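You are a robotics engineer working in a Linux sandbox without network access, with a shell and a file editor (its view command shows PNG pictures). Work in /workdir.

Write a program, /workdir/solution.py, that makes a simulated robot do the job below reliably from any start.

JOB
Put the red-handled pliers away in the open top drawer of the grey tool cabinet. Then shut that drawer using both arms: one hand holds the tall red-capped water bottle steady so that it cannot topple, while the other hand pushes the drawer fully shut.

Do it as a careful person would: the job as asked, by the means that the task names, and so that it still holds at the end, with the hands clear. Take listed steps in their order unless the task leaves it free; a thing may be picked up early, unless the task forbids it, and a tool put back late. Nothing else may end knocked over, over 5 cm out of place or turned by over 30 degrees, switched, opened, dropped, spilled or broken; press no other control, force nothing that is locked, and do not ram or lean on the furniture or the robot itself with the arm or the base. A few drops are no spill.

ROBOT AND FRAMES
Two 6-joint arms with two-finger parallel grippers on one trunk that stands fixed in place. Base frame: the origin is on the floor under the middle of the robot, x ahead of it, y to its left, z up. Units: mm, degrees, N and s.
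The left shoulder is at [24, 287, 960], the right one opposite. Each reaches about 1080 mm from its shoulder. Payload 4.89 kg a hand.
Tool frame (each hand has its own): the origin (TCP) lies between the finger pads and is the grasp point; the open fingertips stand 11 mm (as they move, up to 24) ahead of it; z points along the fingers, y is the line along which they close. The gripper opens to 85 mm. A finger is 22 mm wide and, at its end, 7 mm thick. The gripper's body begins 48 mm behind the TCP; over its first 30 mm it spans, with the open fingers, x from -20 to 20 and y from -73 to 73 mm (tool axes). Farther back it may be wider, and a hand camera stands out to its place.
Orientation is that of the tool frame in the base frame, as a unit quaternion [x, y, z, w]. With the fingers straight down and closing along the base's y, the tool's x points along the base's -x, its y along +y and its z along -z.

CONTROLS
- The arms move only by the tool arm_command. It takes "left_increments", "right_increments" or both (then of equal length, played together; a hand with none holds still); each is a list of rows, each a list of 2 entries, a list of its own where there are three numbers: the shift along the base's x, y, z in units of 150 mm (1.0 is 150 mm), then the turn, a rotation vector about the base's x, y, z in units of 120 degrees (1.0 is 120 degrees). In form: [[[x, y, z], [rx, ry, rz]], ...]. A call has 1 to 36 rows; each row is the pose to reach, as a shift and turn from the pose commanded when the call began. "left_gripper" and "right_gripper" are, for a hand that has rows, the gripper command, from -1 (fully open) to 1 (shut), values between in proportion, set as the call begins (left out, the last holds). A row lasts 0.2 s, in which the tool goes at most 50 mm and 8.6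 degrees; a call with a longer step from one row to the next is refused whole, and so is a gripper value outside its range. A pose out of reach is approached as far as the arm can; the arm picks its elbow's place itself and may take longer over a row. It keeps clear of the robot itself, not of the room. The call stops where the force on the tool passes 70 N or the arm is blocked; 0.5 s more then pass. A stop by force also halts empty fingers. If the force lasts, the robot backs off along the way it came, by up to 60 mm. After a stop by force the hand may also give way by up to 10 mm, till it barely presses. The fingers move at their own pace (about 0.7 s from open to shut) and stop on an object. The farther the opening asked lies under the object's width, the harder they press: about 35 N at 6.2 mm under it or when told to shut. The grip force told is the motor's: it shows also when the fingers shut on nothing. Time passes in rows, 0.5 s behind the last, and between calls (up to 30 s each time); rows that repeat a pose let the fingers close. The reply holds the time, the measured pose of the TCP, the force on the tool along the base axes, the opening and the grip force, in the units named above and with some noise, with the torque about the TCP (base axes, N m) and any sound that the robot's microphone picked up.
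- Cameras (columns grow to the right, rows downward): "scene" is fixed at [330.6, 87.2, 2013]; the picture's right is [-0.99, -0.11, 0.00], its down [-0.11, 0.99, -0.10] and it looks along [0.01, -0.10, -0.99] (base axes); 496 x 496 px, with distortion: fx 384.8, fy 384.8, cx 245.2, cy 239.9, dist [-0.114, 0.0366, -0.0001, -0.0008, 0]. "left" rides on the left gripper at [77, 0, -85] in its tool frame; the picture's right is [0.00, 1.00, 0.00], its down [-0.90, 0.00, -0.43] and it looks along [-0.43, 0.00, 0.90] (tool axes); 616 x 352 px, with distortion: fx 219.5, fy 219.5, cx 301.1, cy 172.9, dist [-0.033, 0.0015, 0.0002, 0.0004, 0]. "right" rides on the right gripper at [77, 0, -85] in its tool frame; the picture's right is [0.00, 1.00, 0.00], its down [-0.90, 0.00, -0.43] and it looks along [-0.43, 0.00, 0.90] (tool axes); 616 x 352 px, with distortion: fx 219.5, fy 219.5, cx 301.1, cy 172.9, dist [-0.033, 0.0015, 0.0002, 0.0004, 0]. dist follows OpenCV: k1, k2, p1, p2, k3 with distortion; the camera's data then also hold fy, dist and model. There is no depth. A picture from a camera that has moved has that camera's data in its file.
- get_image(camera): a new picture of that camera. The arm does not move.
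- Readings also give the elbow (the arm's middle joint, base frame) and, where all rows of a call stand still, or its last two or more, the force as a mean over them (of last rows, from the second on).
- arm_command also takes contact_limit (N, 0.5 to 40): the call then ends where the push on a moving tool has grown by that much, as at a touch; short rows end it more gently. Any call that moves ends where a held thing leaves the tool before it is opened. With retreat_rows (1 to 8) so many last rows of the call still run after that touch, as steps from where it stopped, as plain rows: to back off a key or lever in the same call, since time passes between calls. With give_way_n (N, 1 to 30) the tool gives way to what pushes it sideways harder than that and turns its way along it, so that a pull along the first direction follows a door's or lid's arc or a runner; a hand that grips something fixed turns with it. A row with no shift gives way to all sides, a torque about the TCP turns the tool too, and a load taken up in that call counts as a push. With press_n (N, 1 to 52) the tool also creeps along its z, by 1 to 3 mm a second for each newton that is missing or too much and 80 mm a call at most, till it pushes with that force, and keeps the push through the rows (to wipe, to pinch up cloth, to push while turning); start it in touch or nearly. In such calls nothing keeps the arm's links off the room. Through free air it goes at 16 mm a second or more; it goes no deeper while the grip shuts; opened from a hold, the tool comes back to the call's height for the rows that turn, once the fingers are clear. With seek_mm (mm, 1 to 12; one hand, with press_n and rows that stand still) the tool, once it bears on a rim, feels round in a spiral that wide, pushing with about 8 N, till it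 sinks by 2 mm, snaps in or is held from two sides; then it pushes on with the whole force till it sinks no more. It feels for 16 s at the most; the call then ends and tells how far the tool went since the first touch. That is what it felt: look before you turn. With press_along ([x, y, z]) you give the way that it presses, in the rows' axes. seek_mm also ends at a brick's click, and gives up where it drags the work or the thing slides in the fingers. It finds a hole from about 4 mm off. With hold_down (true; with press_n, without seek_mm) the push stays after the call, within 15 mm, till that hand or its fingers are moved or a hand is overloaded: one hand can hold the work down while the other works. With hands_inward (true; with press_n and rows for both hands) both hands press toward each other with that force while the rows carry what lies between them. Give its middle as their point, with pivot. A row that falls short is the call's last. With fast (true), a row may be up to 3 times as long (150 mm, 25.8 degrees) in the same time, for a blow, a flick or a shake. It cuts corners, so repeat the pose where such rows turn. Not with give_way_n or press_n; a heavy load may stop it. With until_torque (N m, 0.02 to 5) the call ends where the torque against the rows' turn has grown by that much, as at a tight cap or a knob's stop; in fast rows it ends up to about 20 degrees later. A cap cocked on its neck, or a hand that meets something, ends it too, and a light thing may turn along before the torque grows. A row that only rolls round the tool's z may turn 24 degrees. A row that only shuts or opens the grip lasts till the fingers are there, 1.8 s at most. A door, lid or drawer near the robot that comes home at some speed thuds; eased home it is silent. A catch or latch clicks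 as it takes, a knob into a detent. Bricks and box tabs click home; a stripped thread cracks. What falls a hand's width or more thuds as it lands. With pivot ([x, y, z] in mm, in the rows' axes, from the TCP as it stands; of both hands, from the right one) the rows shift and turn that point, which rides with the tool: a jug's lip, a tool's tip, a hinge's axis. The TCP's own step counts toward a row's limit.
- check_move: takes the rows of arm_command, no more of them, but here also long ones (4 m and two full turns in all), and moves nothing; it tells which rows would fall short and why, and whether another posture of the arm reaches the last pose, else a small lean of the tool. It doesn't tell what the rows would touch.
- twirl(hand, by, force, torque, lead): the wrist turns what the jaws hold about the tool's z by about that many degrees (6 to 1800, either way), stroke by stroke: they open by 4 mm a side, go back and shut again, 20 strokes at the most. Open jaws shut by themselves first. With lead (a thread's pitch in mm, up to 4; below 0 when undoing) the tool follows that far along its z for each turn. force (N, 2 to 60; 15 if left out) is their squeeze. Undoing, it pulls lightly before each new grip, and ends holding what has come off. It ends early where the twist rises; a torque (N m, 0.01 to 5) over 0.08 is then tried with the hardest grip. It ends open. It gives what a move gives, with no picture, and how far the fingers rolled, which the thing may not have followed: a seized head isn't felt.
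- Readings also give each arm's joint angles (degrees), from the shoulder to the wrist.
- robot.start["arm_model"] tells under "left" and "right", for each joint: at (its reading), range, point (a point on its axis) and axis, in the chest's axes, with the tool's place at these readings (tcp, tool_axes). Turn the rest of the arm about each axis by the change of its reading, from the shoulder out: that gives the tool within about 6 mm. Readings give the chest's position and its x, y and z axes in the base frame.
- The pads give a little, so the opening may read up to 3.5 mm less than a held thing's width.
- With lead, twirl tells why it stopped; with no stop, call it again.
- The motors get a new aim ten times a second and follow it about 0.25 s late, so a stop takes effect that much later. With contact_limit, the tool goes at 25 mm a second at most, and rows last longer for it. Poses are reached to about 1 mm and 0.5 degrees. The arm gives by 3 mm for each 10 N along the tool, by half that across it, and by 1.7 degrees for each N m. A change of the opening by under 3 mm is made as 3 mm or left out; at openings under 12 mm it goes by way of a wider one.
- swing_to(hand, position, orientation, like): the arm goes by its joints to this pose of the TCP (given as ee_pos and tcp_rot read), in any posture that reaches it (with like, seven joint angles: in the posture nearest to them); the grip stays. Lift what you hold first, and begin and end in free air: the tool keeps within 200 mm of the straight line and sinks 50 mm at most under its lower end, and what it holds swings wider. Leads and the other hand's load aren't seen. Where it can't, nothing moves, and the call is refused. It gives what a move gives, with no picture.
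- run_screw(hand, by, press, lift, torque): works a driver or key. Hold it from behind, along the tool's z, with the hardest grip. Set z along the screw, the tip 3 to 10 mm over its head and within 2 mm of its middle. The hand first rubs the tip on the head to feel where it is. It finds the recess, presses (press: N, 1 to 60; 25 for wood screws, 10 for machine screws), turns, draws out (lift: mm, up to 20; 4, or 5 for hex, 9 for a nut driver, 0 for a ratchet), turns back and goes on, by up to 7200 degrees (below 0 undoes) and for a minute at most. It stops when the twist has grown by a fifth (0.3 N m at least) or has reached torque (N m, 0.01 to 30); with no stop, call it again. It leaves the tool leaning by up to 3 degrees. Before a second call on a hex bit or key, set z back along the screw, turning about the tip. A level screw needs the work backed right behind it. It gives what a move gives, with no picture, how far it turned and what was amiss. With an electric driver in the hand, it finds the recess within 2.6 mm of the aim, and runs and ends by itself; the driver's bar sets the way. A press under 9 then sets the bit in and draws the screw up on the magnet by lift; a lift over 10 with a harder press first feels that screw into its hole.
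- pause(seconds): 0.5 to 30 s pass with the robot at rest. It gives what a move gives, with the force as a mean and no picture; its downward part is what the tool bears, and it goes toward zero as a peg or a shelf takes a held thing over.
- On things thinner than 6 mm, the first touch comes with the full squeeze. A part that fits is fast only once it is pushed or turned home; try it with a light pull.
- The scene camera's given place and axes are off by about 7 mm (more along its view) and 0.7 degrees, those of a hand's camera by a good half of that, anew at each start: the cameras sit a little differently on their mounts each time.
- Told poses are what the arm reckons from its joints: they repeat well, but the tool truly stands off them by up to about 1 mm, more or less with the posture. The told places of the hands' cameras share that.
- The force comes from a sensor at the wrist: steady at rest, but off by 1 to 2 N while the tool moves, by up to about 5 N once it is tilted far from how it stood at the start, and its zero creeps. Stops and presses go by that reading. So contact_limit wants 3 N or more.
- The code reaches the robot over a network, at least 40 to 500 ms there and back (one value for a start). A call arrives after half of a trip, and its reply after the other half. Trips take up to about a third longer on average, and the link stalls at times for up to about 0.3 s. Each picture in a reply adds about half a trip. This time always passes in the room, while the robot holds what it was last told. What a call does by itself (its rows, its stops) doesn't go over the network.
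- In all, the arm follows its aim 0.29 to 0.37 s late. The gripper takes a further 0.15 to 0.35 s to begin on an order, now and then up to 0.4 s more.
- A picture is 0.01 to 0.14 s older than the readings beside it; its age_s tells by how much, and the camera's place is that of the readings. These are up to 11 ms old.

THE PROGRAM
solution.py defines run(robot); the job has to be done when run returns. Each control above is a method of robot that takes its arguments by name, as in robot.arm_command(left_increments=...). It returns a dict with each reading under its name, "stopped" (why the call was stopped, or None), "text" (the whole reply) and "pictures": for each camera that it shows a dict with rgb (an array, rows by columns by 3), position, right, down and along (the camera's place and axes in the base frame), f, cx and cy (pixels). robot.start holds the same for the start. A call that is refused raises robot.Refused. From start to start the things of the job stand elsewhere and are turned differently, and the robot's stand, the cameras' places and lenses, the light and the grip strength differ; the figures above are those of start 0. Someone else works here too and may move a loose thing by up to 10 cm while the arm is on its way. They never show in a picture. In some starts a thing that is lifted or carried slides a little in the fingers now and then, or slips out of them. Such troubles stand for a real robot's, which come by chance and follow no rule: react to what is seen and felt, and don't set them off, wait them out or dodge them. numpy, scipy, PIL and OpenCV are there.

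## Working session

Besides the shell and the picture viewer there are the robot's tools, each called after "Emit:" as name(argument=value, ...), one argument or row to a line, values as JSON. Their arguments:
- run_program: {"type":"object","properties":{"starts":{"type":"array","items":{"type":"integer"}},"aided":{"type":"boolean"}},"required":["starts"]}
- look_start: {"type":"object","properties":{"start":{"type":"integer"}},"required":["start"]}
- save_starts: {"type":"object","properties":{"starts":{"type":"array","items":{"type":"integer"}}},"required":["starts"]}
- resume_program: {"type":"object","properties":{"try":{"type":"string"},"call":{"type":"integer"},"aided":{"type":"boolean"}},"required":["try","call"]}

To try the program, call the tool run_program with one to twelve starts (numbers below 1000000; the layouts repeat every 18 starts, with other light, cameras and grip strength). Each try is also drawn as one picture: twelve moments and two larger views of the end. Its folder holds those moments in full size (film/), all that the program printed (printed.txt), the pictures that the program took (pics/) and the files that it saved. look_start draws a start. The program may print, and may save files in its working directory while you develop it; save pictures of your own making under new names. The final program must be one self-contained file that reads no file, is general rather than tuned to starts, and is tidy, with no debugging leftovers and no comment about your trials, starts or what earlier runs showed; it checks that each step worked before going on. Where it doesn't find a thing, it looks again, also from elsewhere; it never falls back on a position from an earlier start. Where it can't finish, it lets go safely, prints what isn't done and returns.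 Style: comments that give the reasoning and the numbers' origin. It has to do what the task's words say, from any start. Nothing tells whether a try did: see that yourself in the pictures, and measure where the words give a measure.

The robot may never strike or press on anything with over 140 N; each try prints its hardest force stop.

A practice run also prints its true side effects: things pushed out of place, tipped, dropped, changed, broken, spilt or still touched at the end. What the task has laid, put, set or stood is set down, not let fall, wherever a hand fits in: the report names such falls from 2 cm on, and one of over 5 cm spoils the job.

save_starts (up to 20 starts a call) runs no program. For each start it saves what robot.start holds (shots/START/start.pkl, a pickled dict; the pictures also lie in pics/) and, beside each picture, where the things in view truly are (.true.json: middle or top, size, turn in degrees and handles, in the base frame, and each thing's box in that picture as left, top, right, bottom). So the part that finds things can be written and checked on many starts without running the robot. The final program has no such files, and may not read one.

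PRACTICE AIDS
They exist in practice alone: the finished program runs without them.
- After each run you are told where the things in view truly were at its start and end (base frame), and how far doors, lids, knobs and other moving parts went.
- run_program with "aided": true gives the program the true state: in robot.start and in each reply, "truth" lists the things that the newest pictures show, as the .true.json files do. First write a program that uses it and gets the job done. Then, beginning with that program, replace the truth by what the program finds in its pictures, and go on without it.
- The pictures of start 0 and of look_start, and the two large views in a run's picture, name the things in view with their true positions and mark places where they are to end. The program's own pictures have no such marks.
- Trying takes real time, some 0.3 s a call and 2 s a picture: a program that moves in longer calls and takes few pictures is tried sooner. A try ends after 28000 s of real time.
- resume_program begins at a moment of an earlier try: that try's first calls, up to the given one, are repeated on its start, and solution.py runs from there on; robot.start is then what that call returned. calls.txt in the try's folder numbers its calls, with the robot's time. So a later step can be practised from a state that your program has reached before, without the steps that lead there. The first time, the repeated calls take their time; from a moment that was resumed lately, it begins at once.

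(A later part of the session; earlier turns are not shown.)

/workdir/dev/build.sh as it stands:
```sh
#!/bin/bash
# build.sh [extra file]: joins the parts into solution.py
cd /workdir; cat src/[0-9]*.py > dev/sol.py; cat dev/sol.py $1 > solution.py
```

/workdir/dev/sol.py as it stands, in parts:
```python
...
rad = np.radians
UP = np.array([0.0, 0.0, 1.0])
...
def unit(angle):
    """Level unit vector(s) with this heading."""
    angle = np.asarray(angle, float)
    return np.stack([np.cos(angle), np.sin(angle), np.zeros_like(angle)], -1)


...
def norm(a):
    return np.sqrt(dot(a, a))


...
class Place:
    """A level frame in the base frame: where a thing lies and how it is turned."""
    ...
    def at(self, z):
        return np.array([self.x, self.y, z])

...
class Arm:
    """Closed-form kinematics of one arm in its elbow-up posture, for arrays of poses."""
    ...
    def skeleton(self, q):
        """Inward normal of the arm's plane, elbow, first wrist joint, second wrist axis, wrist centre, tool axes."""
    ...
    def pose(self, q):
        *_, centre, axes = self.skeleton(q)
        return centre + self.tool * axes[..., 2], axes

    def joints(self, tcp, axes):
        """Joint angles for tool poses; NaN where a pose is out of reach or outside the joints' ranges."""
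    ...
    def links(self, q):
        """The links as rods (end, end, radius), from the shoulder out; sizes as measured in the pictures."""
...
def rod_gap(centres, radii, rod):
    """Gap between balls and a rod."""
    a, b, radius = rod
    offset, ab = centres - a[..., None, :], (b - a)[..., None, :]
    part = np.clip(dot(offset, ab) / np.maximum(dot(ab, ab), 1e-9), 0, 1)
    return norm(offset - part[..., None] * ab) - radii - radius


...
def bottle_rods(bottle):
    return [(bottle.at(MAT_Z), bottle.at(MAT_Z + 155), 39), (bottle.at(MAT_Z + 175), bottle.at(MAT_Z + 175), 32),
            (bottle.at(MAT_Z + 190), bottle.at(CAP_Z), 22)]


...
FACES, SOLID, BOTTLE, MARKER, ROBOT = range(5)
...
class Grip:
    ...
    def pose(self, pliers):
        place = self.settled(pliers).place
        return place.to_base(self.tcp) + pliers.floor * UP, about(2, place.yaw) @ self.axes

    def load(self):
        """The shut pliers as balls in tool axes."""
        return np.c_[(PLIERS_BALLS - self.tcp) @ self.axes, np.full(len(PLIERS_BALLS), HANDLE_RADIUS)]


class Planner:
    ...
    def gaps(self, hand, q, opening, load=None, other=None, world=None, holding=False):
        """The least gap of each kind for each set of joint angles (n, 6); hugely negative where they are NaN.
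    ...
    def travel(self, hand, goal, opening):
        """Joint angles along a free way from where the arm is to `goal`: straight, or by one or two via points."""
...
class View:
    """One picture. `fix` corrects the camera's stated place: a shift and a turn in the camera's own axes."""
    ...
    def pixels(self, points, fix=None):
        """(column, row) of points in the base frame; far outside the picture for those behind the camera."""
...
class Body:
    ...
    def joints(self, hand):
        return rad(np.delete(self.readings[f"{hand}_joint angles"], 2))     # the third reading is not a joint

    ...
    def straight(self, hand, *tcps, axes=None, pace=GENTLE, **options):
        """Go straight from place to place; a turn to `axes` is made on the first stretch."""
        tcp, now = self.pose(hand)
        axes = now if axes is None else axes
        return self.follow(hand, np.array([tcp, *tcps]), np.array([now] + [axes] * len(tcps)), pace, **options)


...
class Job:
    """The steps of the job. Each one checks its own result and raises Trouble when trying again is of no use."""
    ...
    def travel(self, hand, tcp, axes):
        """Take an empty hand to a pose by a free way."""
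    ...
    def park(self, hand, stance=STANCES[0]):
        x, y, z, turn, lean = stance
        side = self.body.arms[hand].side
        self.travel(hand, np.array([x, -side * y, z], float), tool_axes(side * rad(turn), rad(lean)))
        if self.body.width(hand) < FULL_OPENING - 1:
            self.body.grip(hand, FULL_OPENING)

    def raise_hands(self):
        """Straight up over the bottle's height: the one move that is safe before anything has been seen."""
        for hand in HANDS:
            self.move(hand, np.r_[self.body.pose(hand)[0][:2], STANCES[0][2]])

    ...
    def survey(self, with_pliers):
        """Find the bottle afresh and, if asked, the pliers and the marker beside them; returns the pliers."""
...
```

View /tmp/a.png

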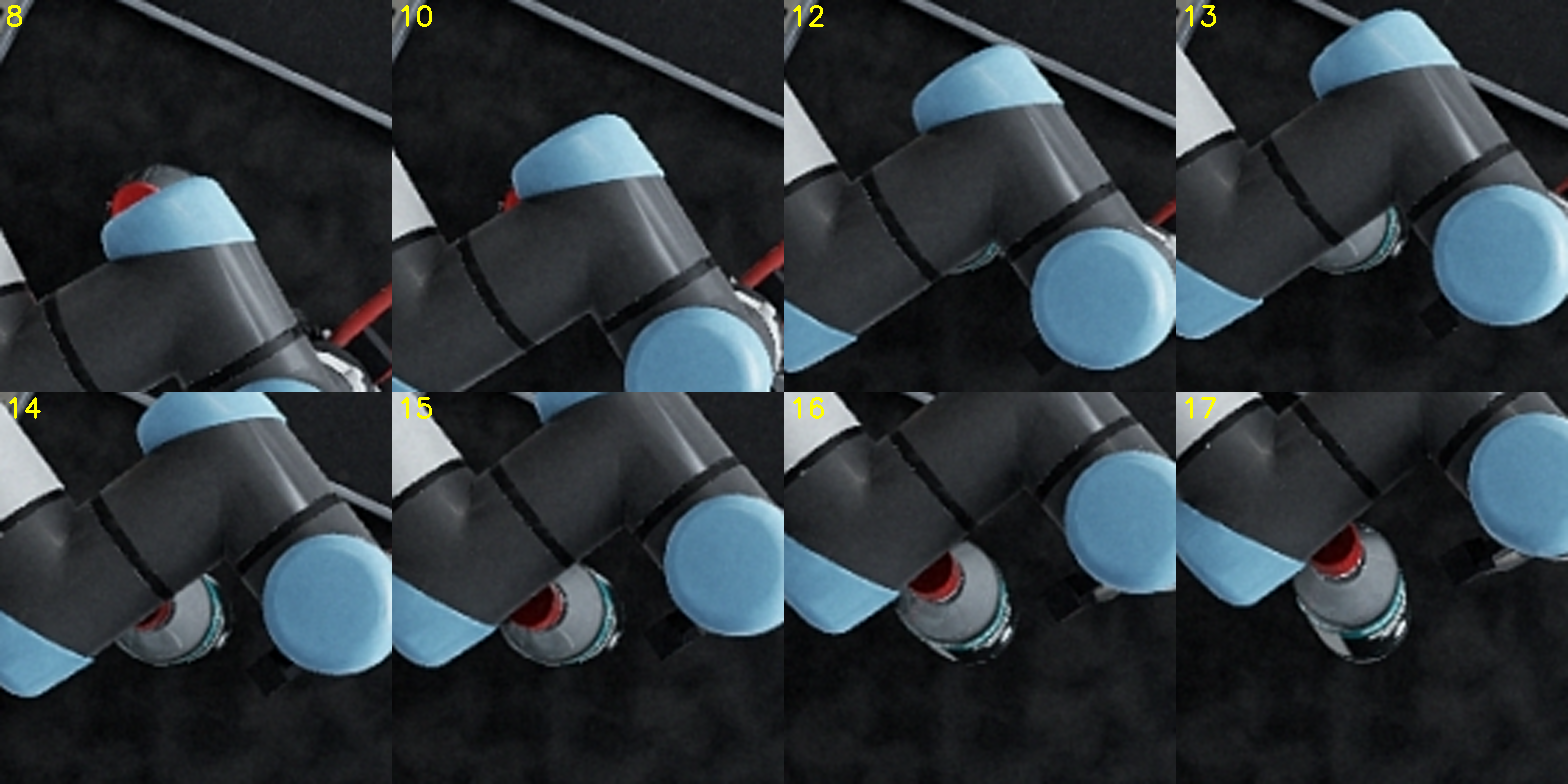

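View /tmp/b.png

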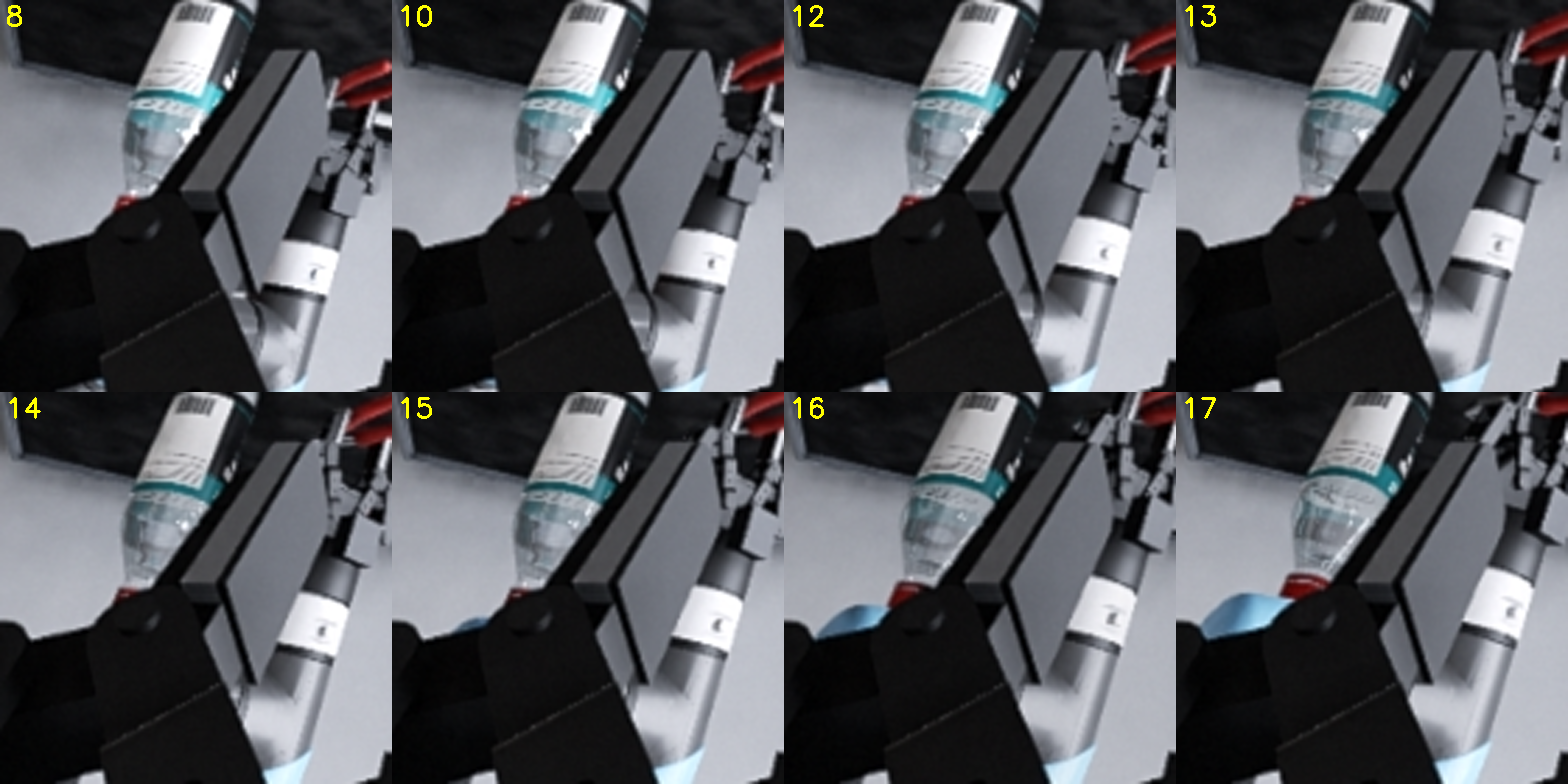

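```bash
cd /workdir && python3 - <<'E'
import pickle,numpy as np,cv2,sys
sys.path.insert(0,'dev')
import sol as S
np.set_printoptions(precision=1,suppress=True,linewidth=170)
L=pickle.load(open('runs/025_start2042/log.pkl','rb'))
arm=S.Arm('right',L['start']); B=S.Place(662,-200)
print(arm.upper,arm.fore,arm.offset,arm.wrist,arm.tool,arm.base, S.CAP_Z)
for b,q,p,f,p2,f2 in L['log'][:9]:
    inward,elbow,wrist,link,centre,axes=arm.skeleton(q)
    cap=B.at(S.CAP_Z+13)
    out=np.cross(inward,S.UP)*arm.side
    d=cap-wrist
    g=[]
    for a,c,r in arm.links(q)[3:]:
        pts=a+np.linspace(0,1,100)[:,None]*(c-a)
        g.append(min(S.rod_gap(pts,r,rod).min() for rod in S.bottle_rods(B)))
    print(b,'wrist',wrist,'elbow',elbow,'cap top rel wrist (out,in,z)',np.array([d@out,d@inward,d[2]]),'gaps fore,w1,w2,w3',np.array(g), 'tcp',arm.pose(q)[0])
E
python3 - <<'E'
import json
for t in json.load(open('/workdir/shots/204/pics/000_scene.true.json'))['things']: print(t)
E
```

```text
424.9775589785345 392.0492512043768 134.04199999999997 100.02212999999995 242.11595 [  60.1 -419.8  960. ] 1191.5
8 wrist [ 746.9 -301.2 1270.1] elbow [ 360.8 -367.9 1255.7] cap top rel wrist (out,in,z) [-66.4 114.1 -65.6] gaps fore,w1,w2,w3 [67.4 37.9 26.5 89.6] tcp [ 811.9 -119.7 1028.3]
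10 wrist [ 721.2 -276.9 1270.3] elbow [ 338.  -359.7 1275.8] cap top rel wrist (out,in,z) [-41.6  87.6 -65.8] gaps fore,w1,w2,w3 [49.2 24.2 28.6 73.4] tcp [ 777.4  -95.2 1027.6]
12 wrist [ 690.1 -258.1 1269.4] elbow [ 311.3 -355.3 1296.7] cap top rel wrist (out,in,z) [-12.7  63.2 -64.9] gaps fore,w1,w2,w3 [32.6 13.9 40.4 63. ] tcp [ 740.3  -72.  1027.6]
13 wrist [ 673.4 -247.4 1269.1] elbow [ 297.7 -353.  1306. ] cap top rel wrist (out,in,z) [  1.8  48.7 -64.6] gaps fore,w1,w2,w3 [24.1 12.6 50.3 63.1] tcp [ 723.1  -60.5 1028.5]
14 wrist [ 656.  -237.6 1267.7] elbow [ 283.8 -351.4 1314.8] cap top rel wrist (out,in,z) [ 16.7  34.2 -63.2] gaps fore,w1,w2,w3 [18.6 13.  60.6 66. ] tcp [ 703.4  -47.7 1028.3]
15 wrist [ 641.1 -226.5 1267.3] elbow [ 272.6 -349.1 1321.2] cap top rel wrist (out,in,z) [ 28.2  18.6 -62.8] gaps fore,w1,w2,w3 [17.7 15.9 73.3 73.4] tcp [ 685.   -35.1 1028.4]
16 wrist [ 624.6 -215.5 1266.3] elbow [ 260.5 -347.3 1327.7] cap top rel wrist (out,in,z) [ 40.4   1.8 -61.8] gaps fore,w1,w2,w3 [21.2 20.1 87.4 83.6] tcp [ 666.8  -22.2 1028.9]
17 wrist [ 611.4 -202.7 1265.6] elbow [ 251.8 -344.3 1331.7] cap top rel wrist (out,in,z) [ 48.1 -16.1 -61.1] gaps fore,w1,w2,w3 [ 27.3  23.4 103.2  97.9] tcp [ 651.    -7.7 1029.4]
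18 wrist [ 598.4 -192.4 1264.1] elbow [ 243.3 -342.4 1335.6] cap top rel wrist (out,in,z) [ 55.6 -31.7 -59.6] gaps fore,w1,w2,w3 [ 35.4  27.3 117.  110.9] tcp [ 635.9    4.6 1029.2]
{'name': 'pliers', 'centre': [792.0, -103.0, 968.0], 'size': [173.0, 40.0, 16.0], 'yaw': -96.0, 'tilt': 1, 'foot_top_z': [958.0, 977.0], 'handles': [[804.0, -63.0, 967.0]], 'box': [208, 312, 287, 342]}
{'name': 'top tool cabinet drawer inside', 'top': [690.0, -54.0, 852.0], 'size': [600.0, 402.0], 'yaw': -135.0}
{'name': 'deionized water bottle', 'centre': [681.0, -404.0, 1081.0], 'size': [76.0, 76.0, 243.0], 'yaw': 103.0, 'tilt': 0, 'foot_top_z': [960.0, 1203.0], 'box': [102, 194, 155, 248]}
{'name': 'top tool cabinet drawer', 'centre': [627.0, 10.0, 872.0], 'handles': [[511.0, 125.0, 912.0]], 'moves': 'slides', 'axis': [-0.71, 0.71, 0.0], 'now': 250.0, 'shut_open': [0.0, 375.0], 'box': [221, 136, 441, 422]}
{'name': 'lid', 'centre': [681.0, -404.0, 1195.0], 'size': [35.0, 35.0, 22.0], 'yaw': 103.0, 'tilt': 0, 'foot_top_z': [1184.0, 1206.0], 'box': [99, 191, 121, 213]}
```

```bash
cd /workdir && python3 - <<'E'
import pickle,numpy as np,cv2,sys
sys.path.insert(0,'dev')
import sol as S
L=pickle.load(open('runs/025_start2042/log.pkl','rb'))
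arm=S.Arm('right',L['start']); B=S.Place(662,-200)
tiles=[]
K=5
for k in (5,7,8,9):
    b,q,p,f,p2,f2=L['log'][k]
    inward,elbow,wrist,link,centre,axes=arm.skeleton(q)
    out=np.cross(inward,S.UP)*arm.side
    for cam,pp,ff in (('left',p2,f2),('scene',p,f)):
        v=S.View(cam,pp,ff); c=v.pixels(np.array([630,-205,1230.])); x,y=np.round(c).astype(int)
        h=40 if cam=='left' else 50; K=400/(2*h)
        full=np.pad(np.array(pp['rgb']),((100,100),(100,100),(0,0))); im=full[y+100-h:y+100+h,x+100-h:x+100+h]
        im=cv2.resize(im,(400,400),interpolation=cv2.INTER_CUBIC).copy()
        def dr(P,col):
            px=(v.pixels(P)-[x-h,y-h]+0.5)*K
            cv2.polylines(im,[np.round(px).astype(np.int32)],True,col,1)
        t=np.linspace(0,2*np.pi,40)[:,None]
        for s in (-58,-30,0,45):
            dr(wrist+s*inward+39*(np.cos(t)*out+np.sin(t)*S.UP),(255,255,0))
        dr(B.at(1206)+17.5*S.unit(t[:,0]),(0,255,0))
        cv2.putText(im,str(b),(5,25),0,0.9,(255,255,0),2); tiles.append(im)
cv2.imwrite('/tmp/a.png',np.vstack([np.hstack(tiles[0::2]),np.hstack(tiles[1::2])])[...,::-1])
E
```

```text
(no output)
```

View /tmp/a.png

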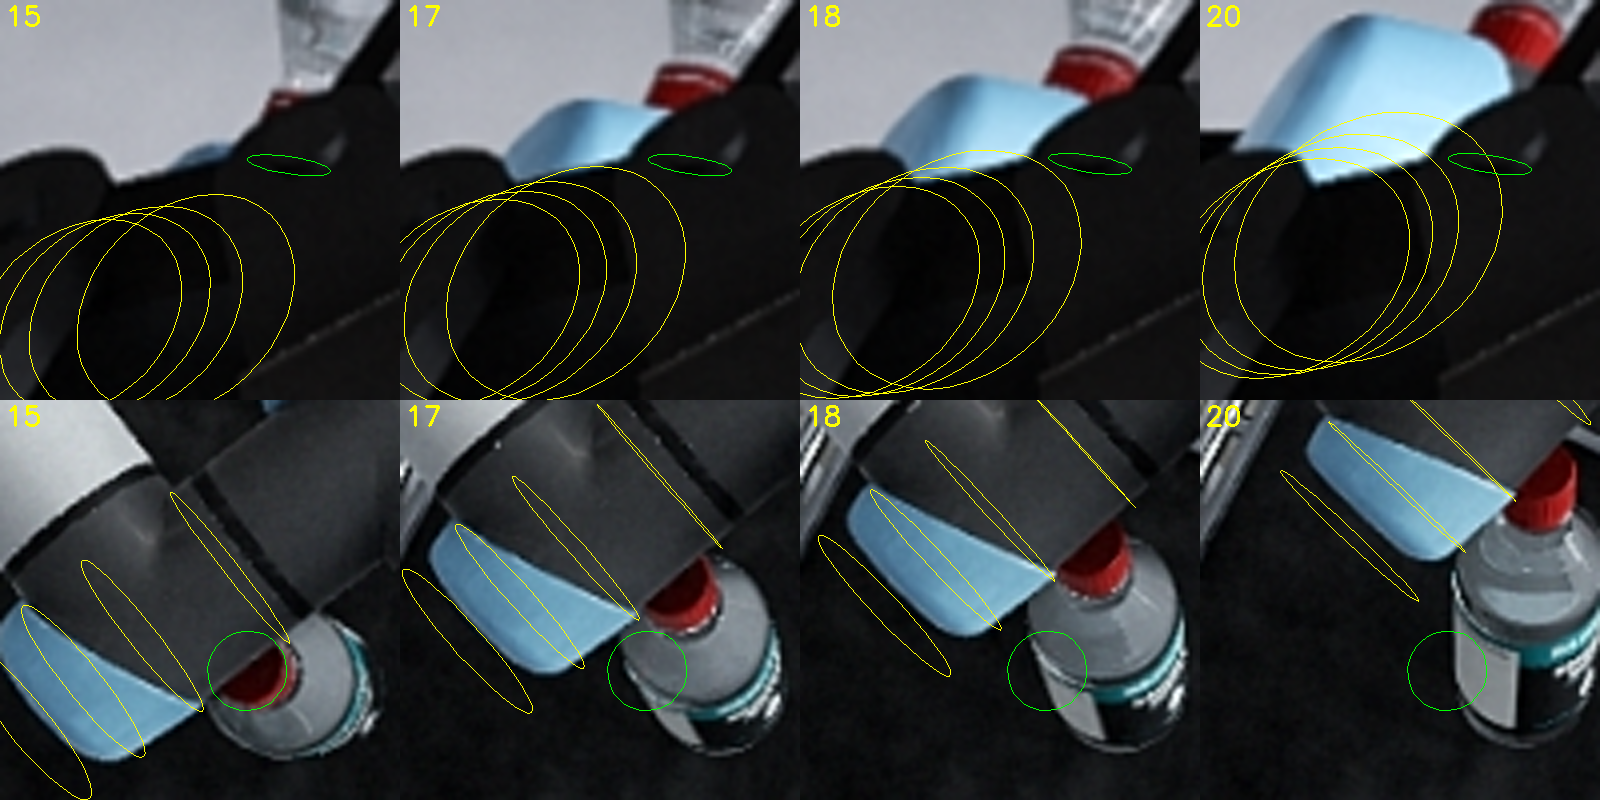

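```bash
cd /workdir && cat > dev/exp5.py <<'E'


PROBES=[(0,0),(-100,7),(-50,7),(0,-45),(0,70),(0,134),(-50,134),(30,20),(45,0),(0,-70),(-75,134),(62,0),(-100,60),(-100,-45)]
def run(robot):
    job=Job(robot); job.raise_hands(); job.survey(with_pliers=True)
    body=job.body; hand='right'; arm=body.arms[hand]
    def bottle(r):
        for t in r.get('truth',[]):
            if t['name']=='lid': return np.array(t['centre'])
    cap=np.array([662.,-200,1206])
    def qs(o,i,z):
        d=(cap-arm.base)[:2]; D=norm(d); h=np.arctan2(d[1],d[0])-arm.side*np.arcsin(i/D)
        ahead=np.sqrt(D*D-i*i)-o; high=z-arm.base[2]
        q3=np.arccos((ahead**2+high**2-arm.upper**2-arm.fore**2)/(2*arm.upper*arm.fore))
        q2=np.arctan2(ahead,high)-np.arctan2(arm.fore*np.sin(q3),arm.upper+arm.fore*np.cos(q3))
        return np.array([arm.side*h,q2,q3,q2+q3,rad(50),0])
    first=True
    for o,i in PROBES:
        z0=1206+(100 if o>-90 else 85)
        tcp,axes=arm.pose(qs(o,i,z0))
        if first: job.travel(hand,tcp,axes); first=False
        else: body.straight(hand,tcp,axes=axes)
        b0=bottle(robot.get_image(camera='scene')); zs=body.pose(hand)[0][2]; log=[]
        for n in range(1,50):
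            r=robot.arm_command(right_increments=[[[0,0,-1.5/150],[0,0,0]]]); body.readings=r
            lag=body.pose(hand)[0][2]-(zs-1.5*n); b=bottle(r)
            inward,elbow,wrist,*_=arm.skeleton(body.joints(hand))
            log.append((round(wrist[2]-1206,1),round(lag,1)))
            moved=norm(b-b0) if b is not None and b0 is not None else -1
            if lag>3 or moved>0.9 or r['stopped']: break
        print((o,i),'slope',round(np.degrees(np.arcsin((elbow[2]-wrist[2])/392)),1),[(float(a),float(c)) for a,c in log[-5:]],'moved',moved,b,r['stopped'])
        body.straight(hand,tcp)
    job.park(hand)
E
dev/build.sh dev/exp5.py
```

```text
(no output)
```

Emit:
run_program(
  starts=[2042],
  aided=true,
)

```text
start 2042: the program ran to its end; ended at 647 s after 531 calls; force stops 0; side effects: none; picture: runs/026_start2042/film.png
truly, at the start (base frame, mm): pliers middle [876.0, -230.0, 968.0], turned -83.0 degrees; top tool cabinet drawer inside top [619.0, 17.0, 852.0], turned -135.0 degrees; deionized water bottle middle [662.0, -200.0, 1081.0], turned 130.0 degrees; top tool cabinet drawer middle [556.0, 80.0, 872.0], slid to 250.0 (shut 0.0, open 375.0); lid middle [662.0, -200.0, 1195.0], turned 130.0 degrees
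truly, at the end (base frame, mm): pliers middle [876.0, -230.0, 968.0], turned -83.0 degrees; top tool cabinet drawer inside top [619.0, 17.0, 852.0], turned -135.0 degrees; deionized water bottle middle [662.0, -200.0, 1081.0], turned 130.0 degrees; top tool cabinet drawer middle [556.0, 80.0, 872.0], slid to 250.0 (shut 0.0, open 375.0); lid middle [662.0, -200.0, 1195.0], turned 130.0 degrees
truly, parts that move: top tool cabinet drawer slides from 0 (shut) to 375 (open) mm: 250 at the start, 250 to 250 on the way, 250 at the end; second tool cabinet drawer slides from 0 (shut) to 375 (open) mm: 0 at the start, 0 to 0 on the way, 0 at the end; third tool cabinet drawer slides from 0 (shut) to 375 (open) mm: 0 at the start, 0 to 0 on the way, 0 at the end
(0, 0) slope 5.5 [(65.9, 0.4), (63.9, -0.3), (62.1, 0.2), (60.7, 0.2), (59.4, 0.6)] moved 1.0 [ 662. -200. 1196.] None
(-100, 7) slope -11.5 [(71.1, 0.5), (70.4, 0.9), (67.6, 0.4), (67.5, 0.8), (65.5, 1.1)] moved 1.4142135623730951 [ 661. -200. 1196.] None
(-50, 7) slope -0.5 [(63.2, -0.6), (61.9, -0.1), (60.5, -0.3), (59.1, 0.6), (59.0, 1.0)] moved 1.4142135623730951 [ 661. -200. 1196.] None
(0, -45) slope 7.2 [(54.1, -0.5), (53.4, 0.0), (52.1, -0.2), (51.4, 0.2), (48.2, -0.3)] moved 1.0 [ 662. -200. 1196.] None
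(0, 70) slope 8.7 [(44.8, -0.1), (42.3, -0.3), (41.7, 0.1), (39.6, -0.1), (38.9, 0.3)] moved 1.4142135623730951 [ 662. -199. 1196.] None
(0, 134) slope 9.6 [(42.9, -0.3), (41.6, 0.0), (39.8, 0.4), (39.5, 1.5), (38.9, 3.3)] moved 1.4142135623730951 [ 661. -200. 1196.] None
(-50, 134) slope 4.4 [(43.3, 0.1), (40.1, -0.4), (39.4, 0.4), (38.1, 0.1), (38.7, 1.0)] moved 1.4142135623730951 [ 662. -199. 1196.] None
(30, 20) slope 8.5 [(64.6, -0.1), (63.9, 0.3), (62.6, -0.1), (60.1, 0.3), (58.8, 0.7)] moved 1.4142135623730951 [ 661. -200. 1196.] None
(45, 0) slope 9.9 [(62.6, 0.2), (61.9, 0.8), (59.9, 0.1), (58.2, 0.5), (56.8, 0.6)] moved 1.4142135623730951 [ 661. -200. 1196.] None
(0, -70) slope 10.2 [(33.6, 0.0), (31.6, -0.5), (29.8, 0.1), (28.4, -0.5), (26.6, -0.3)] moved 0.0 [ 662. -200. 1195.] None
(-75, 134) slope 2.5 [(32.2, -0.2), (30.8, -0.1), (30.2, 0.2), (28.1, -0.4), (26.7, 0.2)] moved 0.0 [ 662. -200. 1195.] None
(62, 0) slope 12.7 [(48.8, 0.4), (47.5, 0.5), (46.1, 1.3), (45.1, 1.9), (45.1, 3.2)] moved 1.0 [ 662. -199. 1195.] None
(-100, 60) slope -3.2 [(26.5, -0.6), (25.8, 0.0), (23.1, -0.7), (23.0, 0.0), (20.2, -0.6)] moved 1.4142135623730951 [ 662. -199. 1196.] None
(-100, -45) slope -8.9 [(60.4, 0.5), (59.7, 0.8), (57.6, 0.4), (55.6, 1.2), (54.8, 0.7)] moved 1.0 [ 662. -199. 1195.] None
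```

```bash
cd /workdir && cat > dev/exp6.py <<'E'


# (distance along the tool from the wrist centre, sideways offset, roll)
PROBES=[(0,0,0),(-50,0,0),(-68,0,0),(0,48,0),(50,0,0),(90,0,90),(120,0,0),(140,0,0),(165,0,0),(120,0,180),(140,0,180),(165,0,180),
        (120,0,90),(150,0,90),(175,0,90),(200,0,90),(135,0,45),(135,0,135),(90,0,0)]
def run(robot):
    job=Job(robot); job.raise_hands(); job.survey(with_pliers=True)
    body=job.body; hand='right'; arm=body.arms[hand]
    def bottle(r):
        for t in r.get('truth',[]):
            if t['name']=='lid': return np.array(t['centre'])
    cap=bottle(robot.get_image(camera='scene')); job.world.bottle=Place(*cap[:2])
    def qs(s,side,roll,z):
        def full(p): return np.array([p[0],p[1],p[2],p[1]+p[2]-np.pi/2,rad(40),rad(roll)-np.pi*(roll>170)*2*0])
        def res(p):
            *_,c,a=arm.skeleton(full(p)); return c+s*a[:,2]+side*np.cross(UP,a[:,2])-[cap[0],cap[1],z]
        return full(least_squares(res,[0.2,0.5,1.0]).x)
    first=True
    for s,side,roll in PROBES:
        q=qs(s,side,roll-90,1206+150); tcp,axes=arm.pose(q)
        if first: job.travel(hand,tcp,axes); first=False
        else: body.straight(hand,tcp,axes=axes)
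        # go down till the model leaves 25 mm
        drop=0
        while drop<120 and job.planner.gaps(hand,arm.joints(tcp-(drop+2)*UP,axes)[None],85)[0,BOTTLE]>25: drop+=2
        body.straight(hand,tcp-drop*UP)
        b0=bottle(robot.get_image(camera='scene')); zs=body.pose(hand)[0][2]; f0=np.array(body.readings['right_contact_force'])
        for n in range(1,40):
            r=robot.arm_command(right_increments=[[[0,0,-1.5/150],[0,0,0]]]); body.readings=r
            lag=body.pose(hand)[0][2]-(zs-1.5*n); b=bottle(r); f=norm(np.array(r['right_contact_force'])-f0)
            moved=np.abs(b-b0)
            if lag>3 or moved[2]>0.9 or moved.max()>1.5 or f>4 or r['stopped']: break
        qn=body.joints(hand); t,a=arm.pose(qn)
        print((s,side,roll),'down in tool',np.round(-a[2],1),'depth',round(t[2]-1206,1),'model gap',round(job.planner.gaps(hand,qn[None],85)[0,BOTTLE],1),'n',n,'lag',round(lag,1),'f',round(f,1),b,r['stopped'])
        body.straight(hand,tcp)
    job.park(hand)
E
dev/build.sh dev/exp6.py; sed -n 1,80p dev/tplan.py; sed -n 1,80p dev/tstress.py
```

```text
import sys,time
from common import load,cabframe
import json
from sol import *
MK={2:(80,255),3:(80,240),4:(0,260),5:(30,110),6:(30,160),7:(70,130),8:(85,170),9:(150,220),10:(180,160),12:(65,110),13:(70,140),14:(150,170),15:(130,160),16:(150,165)}
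def truth(i):
    s,T=load(i); C,u,v,a=cabframe(T); c=C+9*u
    cab=Place(c[0],c[1],a); b=T['deionized water bottle']['centre']
    if 'marker pen' in T: m=T['marker pen']['centre']
    else: m=C+MK[i][0]*u+MK[i][1]*v
    w=World(cab,250.,Place(b[0],b[1]),Place(m[0],m[1],a+np.pi/2))
    p=T['pliers']; yaw=rad(p['yaw'])
    o=np.array(p['centre'])+about(2,yaw)@[9,11,0]
    return s,w,Place(o[0],o[1],yaw-rad(1.5))
def park(arms):
    return {h:arms[h].joints(np.array([340,-arms[h].side*240,1290.]),tool_axes(arms[h].side*rad(15),rad(25))) for h in HANDS}
if __name__=='__main__':
  for i in range(18):
    s,w,pl=truth(i); arms={h:Arm(h,s) for h in HANDS}; Q=park(arms)
    P=Planner(arms,w,lambda h:Q[h])
    if i==0: print(np.degrees(Q['left']),vars(arms['left']),P.gaps('left',Q['left'][None],85))
    t=time.time(); g=P.pick(pl,MAT_Z); t1=time.time()-t
    if g:
        tcp,ax=g.pose(pl,MAT_Z); q=arms[g.hand].joints(tcp,ax); way,wa,end=P.carry(g,P.raised(g.hand,tcp,HOVER_LOW),ax)
        z=g.axes[:,2]; y=g.axes[:,1]
        t=time.time(); P.travel(g.hand,arms[g.hand].joints(P.raised(g.hand,tcp,HOVER_HIGH),ax),g.opening); t3=time.time()-t
        print(i,g.hand,'open',g.opening,'w',g.width.round(),'lean %.0f side %.0f skew %.0f'%(np.degrees(np.arcsin(np.hypot(z[0],z[1]))),np.degrees(np.arcsin(y[2])),np.degrees(np.arcsin(y[0]))),'q3 %.0f'%np.degrees(q[2]),P.gaps(g.hand,q[None],g.opening)[0].round(),'end',w.cabinet.to_local(end).round(),'%.1fs %.1fs'%(t1,t3))
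    else: print(i,'NO PICK',t1)
    t=time.time(); h,ax=P.hold_and_push(); t2=time.time()-t
    q=arms[h].joints(P.hold_way(w.bottle,ax,[3])[0],ax); c,home,pax=P.push(OTHER[h],q)
    print('      hold',h,np.degrees(q).round(),P.gaps(h,q[None],85,holding=True)[0].round(),'push %.1f'%c,w.cabinet.to_local(home).round(),'%.1fs'%t2)
import sys,time,pickle,os
os.environ['OMP_NUM_THREADS']='1'
from tplan import *
from multiprocessing import Pool
def sample_case(k):
    i=k%18; r=np.random.default_rng(k); s,w,pl=truth(i); o=pl.to_base([41,-3.5,0])
    for _ in range(500):
        c=Place(o[0],o[1],pl.yaw).to_base([-47,0,0])+r.uniform(30,100)*unit(r.uniform(0,7)); yaw=pl.yaw+rad(r.uniform(-65,65))
        c=c+47*unit(yaw); P=Pliers(Place(c[0],c[1],yaw),MAT_Z,rad(r.choice([0,0,15,28])))
        pts=both_halves(np.r_[np.c_[HANDLE_X,HANDLE_Y],[(0,5),(20,-5),(40,0)]],P.spread); pts=P.place.to_base(np.c_[pts,0*pts[:,0]+968])
        L=w.cabinet.to_local(pts)
        if (np.abs(L[:,:2])>(TOP_U-25,TOP_V-25)).any(): continue
        if norm(pts-w.bottle.at(968)).min()<38+8+15: continue
        e=w.marker.to_base([[-58,0,969],[58,0,969]])
        if rod_gap(pts,8,(e[0],e[1],10)).min()<10: continue
        return s,w,P
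def one(k):
    s,w,pl=sample_case(k); arms={h:Arm(h,s) for h in HANDS}; Q=park(arms); P=Planner(arms,w,lambda h:Q[h])
    t=time.time(); g=P.pick(pl); t=time.time()-t
    c=pl.place.to_base([-48,0,0]); info=(k,k%18,'reach',[int(norm((c-arms[h].base)[:2])) for h in HANDS],'bottle',int(norm(c-w.bottle.at(0))),'marker',int(norm(c-w.marker.at(0))),'spread',int(np.degrees(pl.spread)),'%.1f'%t)
    if not g: return ('NOGRIP' if not P.grips(pl) else 'NOCARRY',)+info
    tcp,ax=g.pose(pl)
    try: P.travel(g.hand,arms[g.hand].joints(P.raised(g.hand,tcp,HOVER_HIGH),ax),g.opening)
    except Trouble: return ('NOWAY',)+info
    return ('ok',)+info
if __name__=='__main__':
    ks=eval(sys.argv[1])
    with Pool(2) as p: R=p.map(one,ks,1)
    for r in R:
        if r[0]!='ok': print(*r)
    print(len(R),sum(r[0]=='ok' for r in R),'max t',max(float(r[-1]) for r in R),'mean t',np.mean([float(r[-1]) for r in R]))
```

Emit:
run_program(
  starts=[2042],
  aided=true,
)

```text
start 2042: the program ran to its end; ended at 982 s after 785 calls; force stops 0; side effects: none; picture: runs/027_start2042/film.png
truly, at the start (base frame, mm): pliers middle [876.0, -230.0, 968.0], turned -83.0 degrees; top tool cabinet drawer inside top [619.0, 17.0, 852.0], turned -135.0 degrees; deionized water bottle middle [662.0, -200.0, 1081.0], turned 130.0 degrees; top tool cabinet drawer middle [556.0, 80.0, 872.0], slid to 250.0 (shut 0.0, open 375.0); lid middle [662.0, -200.0, 1195.0], turned 130.0 degrees
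truly, at the end (base frame, mm): pliers middle [876.0, -230.0, 968.0], turned -83.0 degrees; top tool cabinet drawer inside top [619.0, 17.0, 852.0], turned -135.0 degrees; deionized water bottle middle [662.0, -200.0, 1081.0], turned 130.0 degrees; top tool cabinet drawer middle [556.0, 80.0, 872.0], slid to 250.0 (shut 0.0, open 375.0); lid middle [662.0, -200.0, 1195.0], turned 130.0 degrees
truly, parts that move: top tool cabinet drawer slides from 0 (shut) to 375 (open) mm: 250 at the start, 250 to 250 on the way, 250 at the end
(0, 0, 0) down in tool [ 0. -1.  0.] depth 38.2 model gap -12.1 n 26 lag 1.6 f 0.3 [ 661. -199. 1196.] None
(-50, 0, 0) down in tool [ 0. -1. -0.] depth 37.6 model gap -6.5 n 23 lag 0.0 f 1.3 [ 662. -200. 1196.] None
(-68, 0, 0) down in tool [ 0. -1.  0.] depth 27.9 model gap -1.9 n 25 lag 1.4 f 0.6 [ 662. -200. 1196.] None
(0, 48, 0) down in tool [-0. -1. -0.] depth 82.3 model gap 39.2 n 39 lag 0.8 f 0.7 [ 662. -200. 1195.] None
(50, 0, 0) down in tool [ 0. -1.  0.] depth 92.9 model gap 44.9 n 39 lag 1.1 f 0.7 [ 662. -200. 1195.] None
(90, 0, 90) down in tool [-1.  0. -0.] depth 83.5 model gap 26.4 n 39 lag 0.8 f 1.1 [ 662. -200. 1195.] None
(120, 0, 0) down in tool [-0. -1.  0.] depth 79.9 model gap 15.1 n 39 lag 0.7 f 0.1 [ 662. -200. 1195.] None
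(140, 0, 0) down in tool [-0. -1. -0.] depth 77.0 model gap 3.9 n 39 lag 0.5 f 0.5 [ 662. -200. 1195.] None
(165, 0, 0) down in tool [-0. -1. -0.] depth 73.6 model gap 1.3 n 39 lag -0.1 f 0.2 [ 662. -200. 1195.] None
(120, 0, 180) down in tool [-0.  1.  0.] depth 80.3 model gap 15.2 n 39 lag 0.8 f 0.7 [ 662. -200. 1195.] None
(140, 0, 180) down in tool [-0.  1. -0.] depth 77.1 model gap 3.6 n 39 lag 1.2 f 0.7 [ 662. -200. 1195.] None
(165, 0, 180) down in tool [-0.  1. -0.] depth 74.5 model gap 1.6 n 39 lag 0.8 f 0.5 [ 662. -200. 1195.] None
(120, 0, 90) down in tool [-1.  0. -0.] depth 78.8 model gap 9.6 n 39 lag 0.1 f 1.0 [ 662. -200. 1195.] None
(150, 0, 90) down in tool [-1. -0. -0.] depth 76.3 model gap 6.9 n 39 lag 1.0 f 0.4 [ 662. -200. 1195.] None
(175, 0, 90) down in tool [-1. -0.  0.] depth 73.7 model gap 15.6 n 39 lag 0.5 f 0.9 [ 662. -200. 1195.] None
(200, 0, 90) down in tool [-1.  0. -0.] depth 70.6 model gap 32.5 n 39 lag -0.1 f 0.5 [ 662. -200. 1195.] None
(135, 0, 45) down in tool [-0.7 -0.7  0. ] depth 78.3 model gap 12.2 n 39 lag -0.1 f 0.5 [ 662. -200. 1195.] None
(135, 0, 135) down in tool [-0.7  0.7 -0. ] depth 78.0 model gap 20.6 n 39 lag 0.7 f 0.4 [ 662. -200. 1195.] None
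(90, 0, 0) down in tool [-0. -1.  0.] depth 84.6 model gap 36.6 n 39 lag 1.2 f 0.7 [ 662. -200. 1195.] None
```

```bash
cd /workdir && python3 - <<'E'
s=open('dev/exp6.py').read()
import re
a=s.index('PROBES='); b=s.index('def run')
s=s[:a]+"PROBES=[(98,0,0),(120,0,0),(140,0,0),(165,0,0),(200,0,0),(135,0,45),(98,0,90),(120,0,90),(150,0,90),(175,0,90),(200,0,90),(135,0,135),(110,0,180),(140,0,180),(165,0,180),(200,0,180)]\n"+s[b:]
s=s.replace("p[1]+p[2]-np.pi/2,rad(40),rad(roll)-np.pi*(roll>170)*2*0","p[1]+p[2]+np.pi/2,rad(90),rad(roll)")
s=s.replace("qs(s,side,roll-90,1206+150)","qs(s,side,-roll,1206+150)").replace("[0.2,0.5,1.0]","[0.2,0.3,1.5]")
s=s.replace("while drop<120 and job.planner.gaps(hand,arm.joints(tcp-(drop+2)*UP,axes)[None],85)[0,BOTTLE]>25: drop+=2",
 "while drop<120 and job.planner.gaps(hand,qs(s,side,-roll,1206+150-drop-2)[None],85)[0,BOTTLE]>15: drop+=2")
s=s.replace("range(1,40)","range(1,36)")
open('dev/exp6.py','w').write(s)
E
dev/build.sh dev/exp6.py; cd dev; python3 - <<'E'
import pickle
from sol import *
L=pickle.load(open('../runs/025_start2042/log.pkl','rb')); arm=Arm('right',L['start'])
print(np.degrees(arm.low),np.degrees(arm.high))
cap=[662,-200]
for s,roll,z in ((98,0,1356),(98,0,1246),(200,180,1356),(200,90,1246)):
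    def full(p): return np.array([p[0],p[1],p[2],p[1]+p[2]+np.pi/2,rad(90),rad(-roll)])
    def res(p):
        *_,c,a=arm.skeleton(full(p)); return c+s*a[:,2]-[cap[0],cap[1],z]
    q=full(least_squares(res,[0.2,0.3,1.5]).x); t,a=arm.pose(q); print(np.degrees(q).round(),np.degrees(arm.joints(t,a)).round(),a[2].round(1))
E
```

```text
[-165.  -90.   11.  -61.   22. -170.] [165. 107. 159. 268. 158. 170.]
[  8.  21.  84. 195.  90.   0.] [  8.  21.  84. 195.  90.  -0.] [-1.  0. -0.]
[  8.  26.  93. 210.  90.   0.] [  8.  26.  93. 210.  90.   0.] [-1.  0. -0.]
[   8.    7.  101.  199.   90. -180.] [nan nan nan nan nan nan] [ 1. -0. -0.]
[  8.  14. 111. 215.  90. -90.] [  8.  14. 111. 215.  90. -90.] [-0. -1. -0.]
```

```bash
cd /workdir && sed -i 's/,0,180)/,0,168)/g' dev/exp6.py && dev/build.sh dev/exp6.py && grep PROBES= solution.py
```

```text
PROBES=[(98,0,0),(120,0,0),(140,0,0),(165,0,0),(200,0,0),(135,0,45),(98,0,90),(120,0,90),(150,0,90),(175,0,90),(200,0,90),(135,0,135),(110,0,168),(140,0,168),(165,0,168),(200,0,168)]
```

Emit:
run_program(
  starts=[2042],
  aided=true,
)

```text
start 2042: the program ran to its end; ended at 592 s after 457 calls; force stops 0; side effects: none; picture: runs/028_start2042/film.png
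truly, at the start (base frame, mm): pliers middle [876.0, -230.0, 968.0], turned -83.0 degrees; top tool cabinet drawer inside top [619.0, 17.0, 852.0], turned -135.0 degrees; deionized water bottle middle [662.0, -200.0, 1081.0], turned 130.0 degrees; top tool cabinet drawer middle [556.0, 80.0, 872.0], slid to 250.0 (shut 0.0, open 375.0); lid middle [662.0, -200.0, 1195.0], turned 130.0 degrees
truly, at the end (base frame, mm): pliers middle [876.0, -230.0, 968.0], turned -83.0 degrees; top tool cabinet drawer inside top [619.0, 17.0, 852.0], turned -135.0 degrees; deionized water bottle middle [662.0, -200.0, 1081.0], turned 130.0 degrees; top tool cabinet drawer middle [556.0, 80.0, 872.0], slid to 250.0 (shut 0.0, open 375.0); lid middle [662.0, -200.0, 1195.0], turned 130.0 degrees
truly, parts that move: top tool cabinet drawer slides from 0 (shut) to 375 (open) mm: 250 at the start, 250 to 250 on the way, 250 at the end
(98, 0, 0) down in tool [1. 0. 0.] depth 66.9 model gap -8.9 n 35 lag 0.2 f 1.2 [ 662. -200. 1195.] None
(120, 0, 0) down in tool [ 1. -0. -0.] depth 93.4 model gap -17.3 n 25 lag 0.5 f 2.5 [ 661. -200. 1196.] None
(140, 0, 0) down in tool [ 1. -0.  0.] depth 95.2 model gap -18.5 n 25 lag 1.3 f 4.2 [ 661. -200. 1196.] None
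(165, 0, 0) down in tool [ 1. -0.  0.] depth 90.9 model gap -8.6 n 23 lag 0.8 f 5.4 [ 661. -200. 1196.] None
(200, 0, 0) down in tool [1. 0. 0.] depth 10.9 model gap -3.3 n 23 lag 2.7 f 5.4 [ 662. -200. 1195.] None
(135, 0, 45) down in tool [0.7 0.7 0. ] depth 36.6 model gap -10.7 n 31 lag 1.6 f 5.3 [ 662. -200. 1195.] None
(98, 0, 90) down in tool [-0.  1.  0.] depth 36.5 model gap -10.8 n 21 lag 1.1 f 4.2 [ 662. -200. 1195.] None
(120, 0, 90) down in tool [-0.  1.  0.] depth 35.5 model gap -12.1 n 35 lag 0.2 f 4.1 [ 662. -200. 1195.] None
(150, 0, 90) down in tool [0. 1. 0.] depth 69.2 model gap -11.6 n 20 lag 1.5 f 5.2 [ 662. -200. 1195.] None
(175, 0, 90) down in tool [-0.  1.  0.] depth 72.6 model gap -8.9 n 18 lag 1.5 f 4.8 [ 662. -200. 1195.] None
(200, 0, 90) down in tool [0. 1. 0.] depth 74.7 model gap -7.2 n 17 lag 2.2 f 4.6 [ 662. -200. 1195.] None
(135, 0, 135) down in tool [-0.7  0.7  0. ] depth 35.6 model gap -17.2 n 29 lag 1.4 f 5.7 [ 662. -200. 1196.] None
(110, 0, 168) down in tool [-1.   0.2  0. ] depth 53.9 model gap -10.5 n 22 lag 1.5 f 4.5 [ 662. -200. 1195.] None
(140, 0, 168) down in tool [-1.   0.2  0. ] depth 54.1 model gap -17.1 n 23 lag 0.7 f 4.2 [ 662. -200. 1195.] None
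(165, 0, 168) down in tool [-1.   0.2  0. ] depth 55.0 model gap -2.1 n 18 lag 0.9 f 4.1 [ 661. -200. 1196.] None
(200, 0, 168) down in tool [-1.   0.2  0. ] depth 14.4 model gap -4.0 n 19 lag 1.7 f 5.4 [ 662. -200. 1195.] None
```

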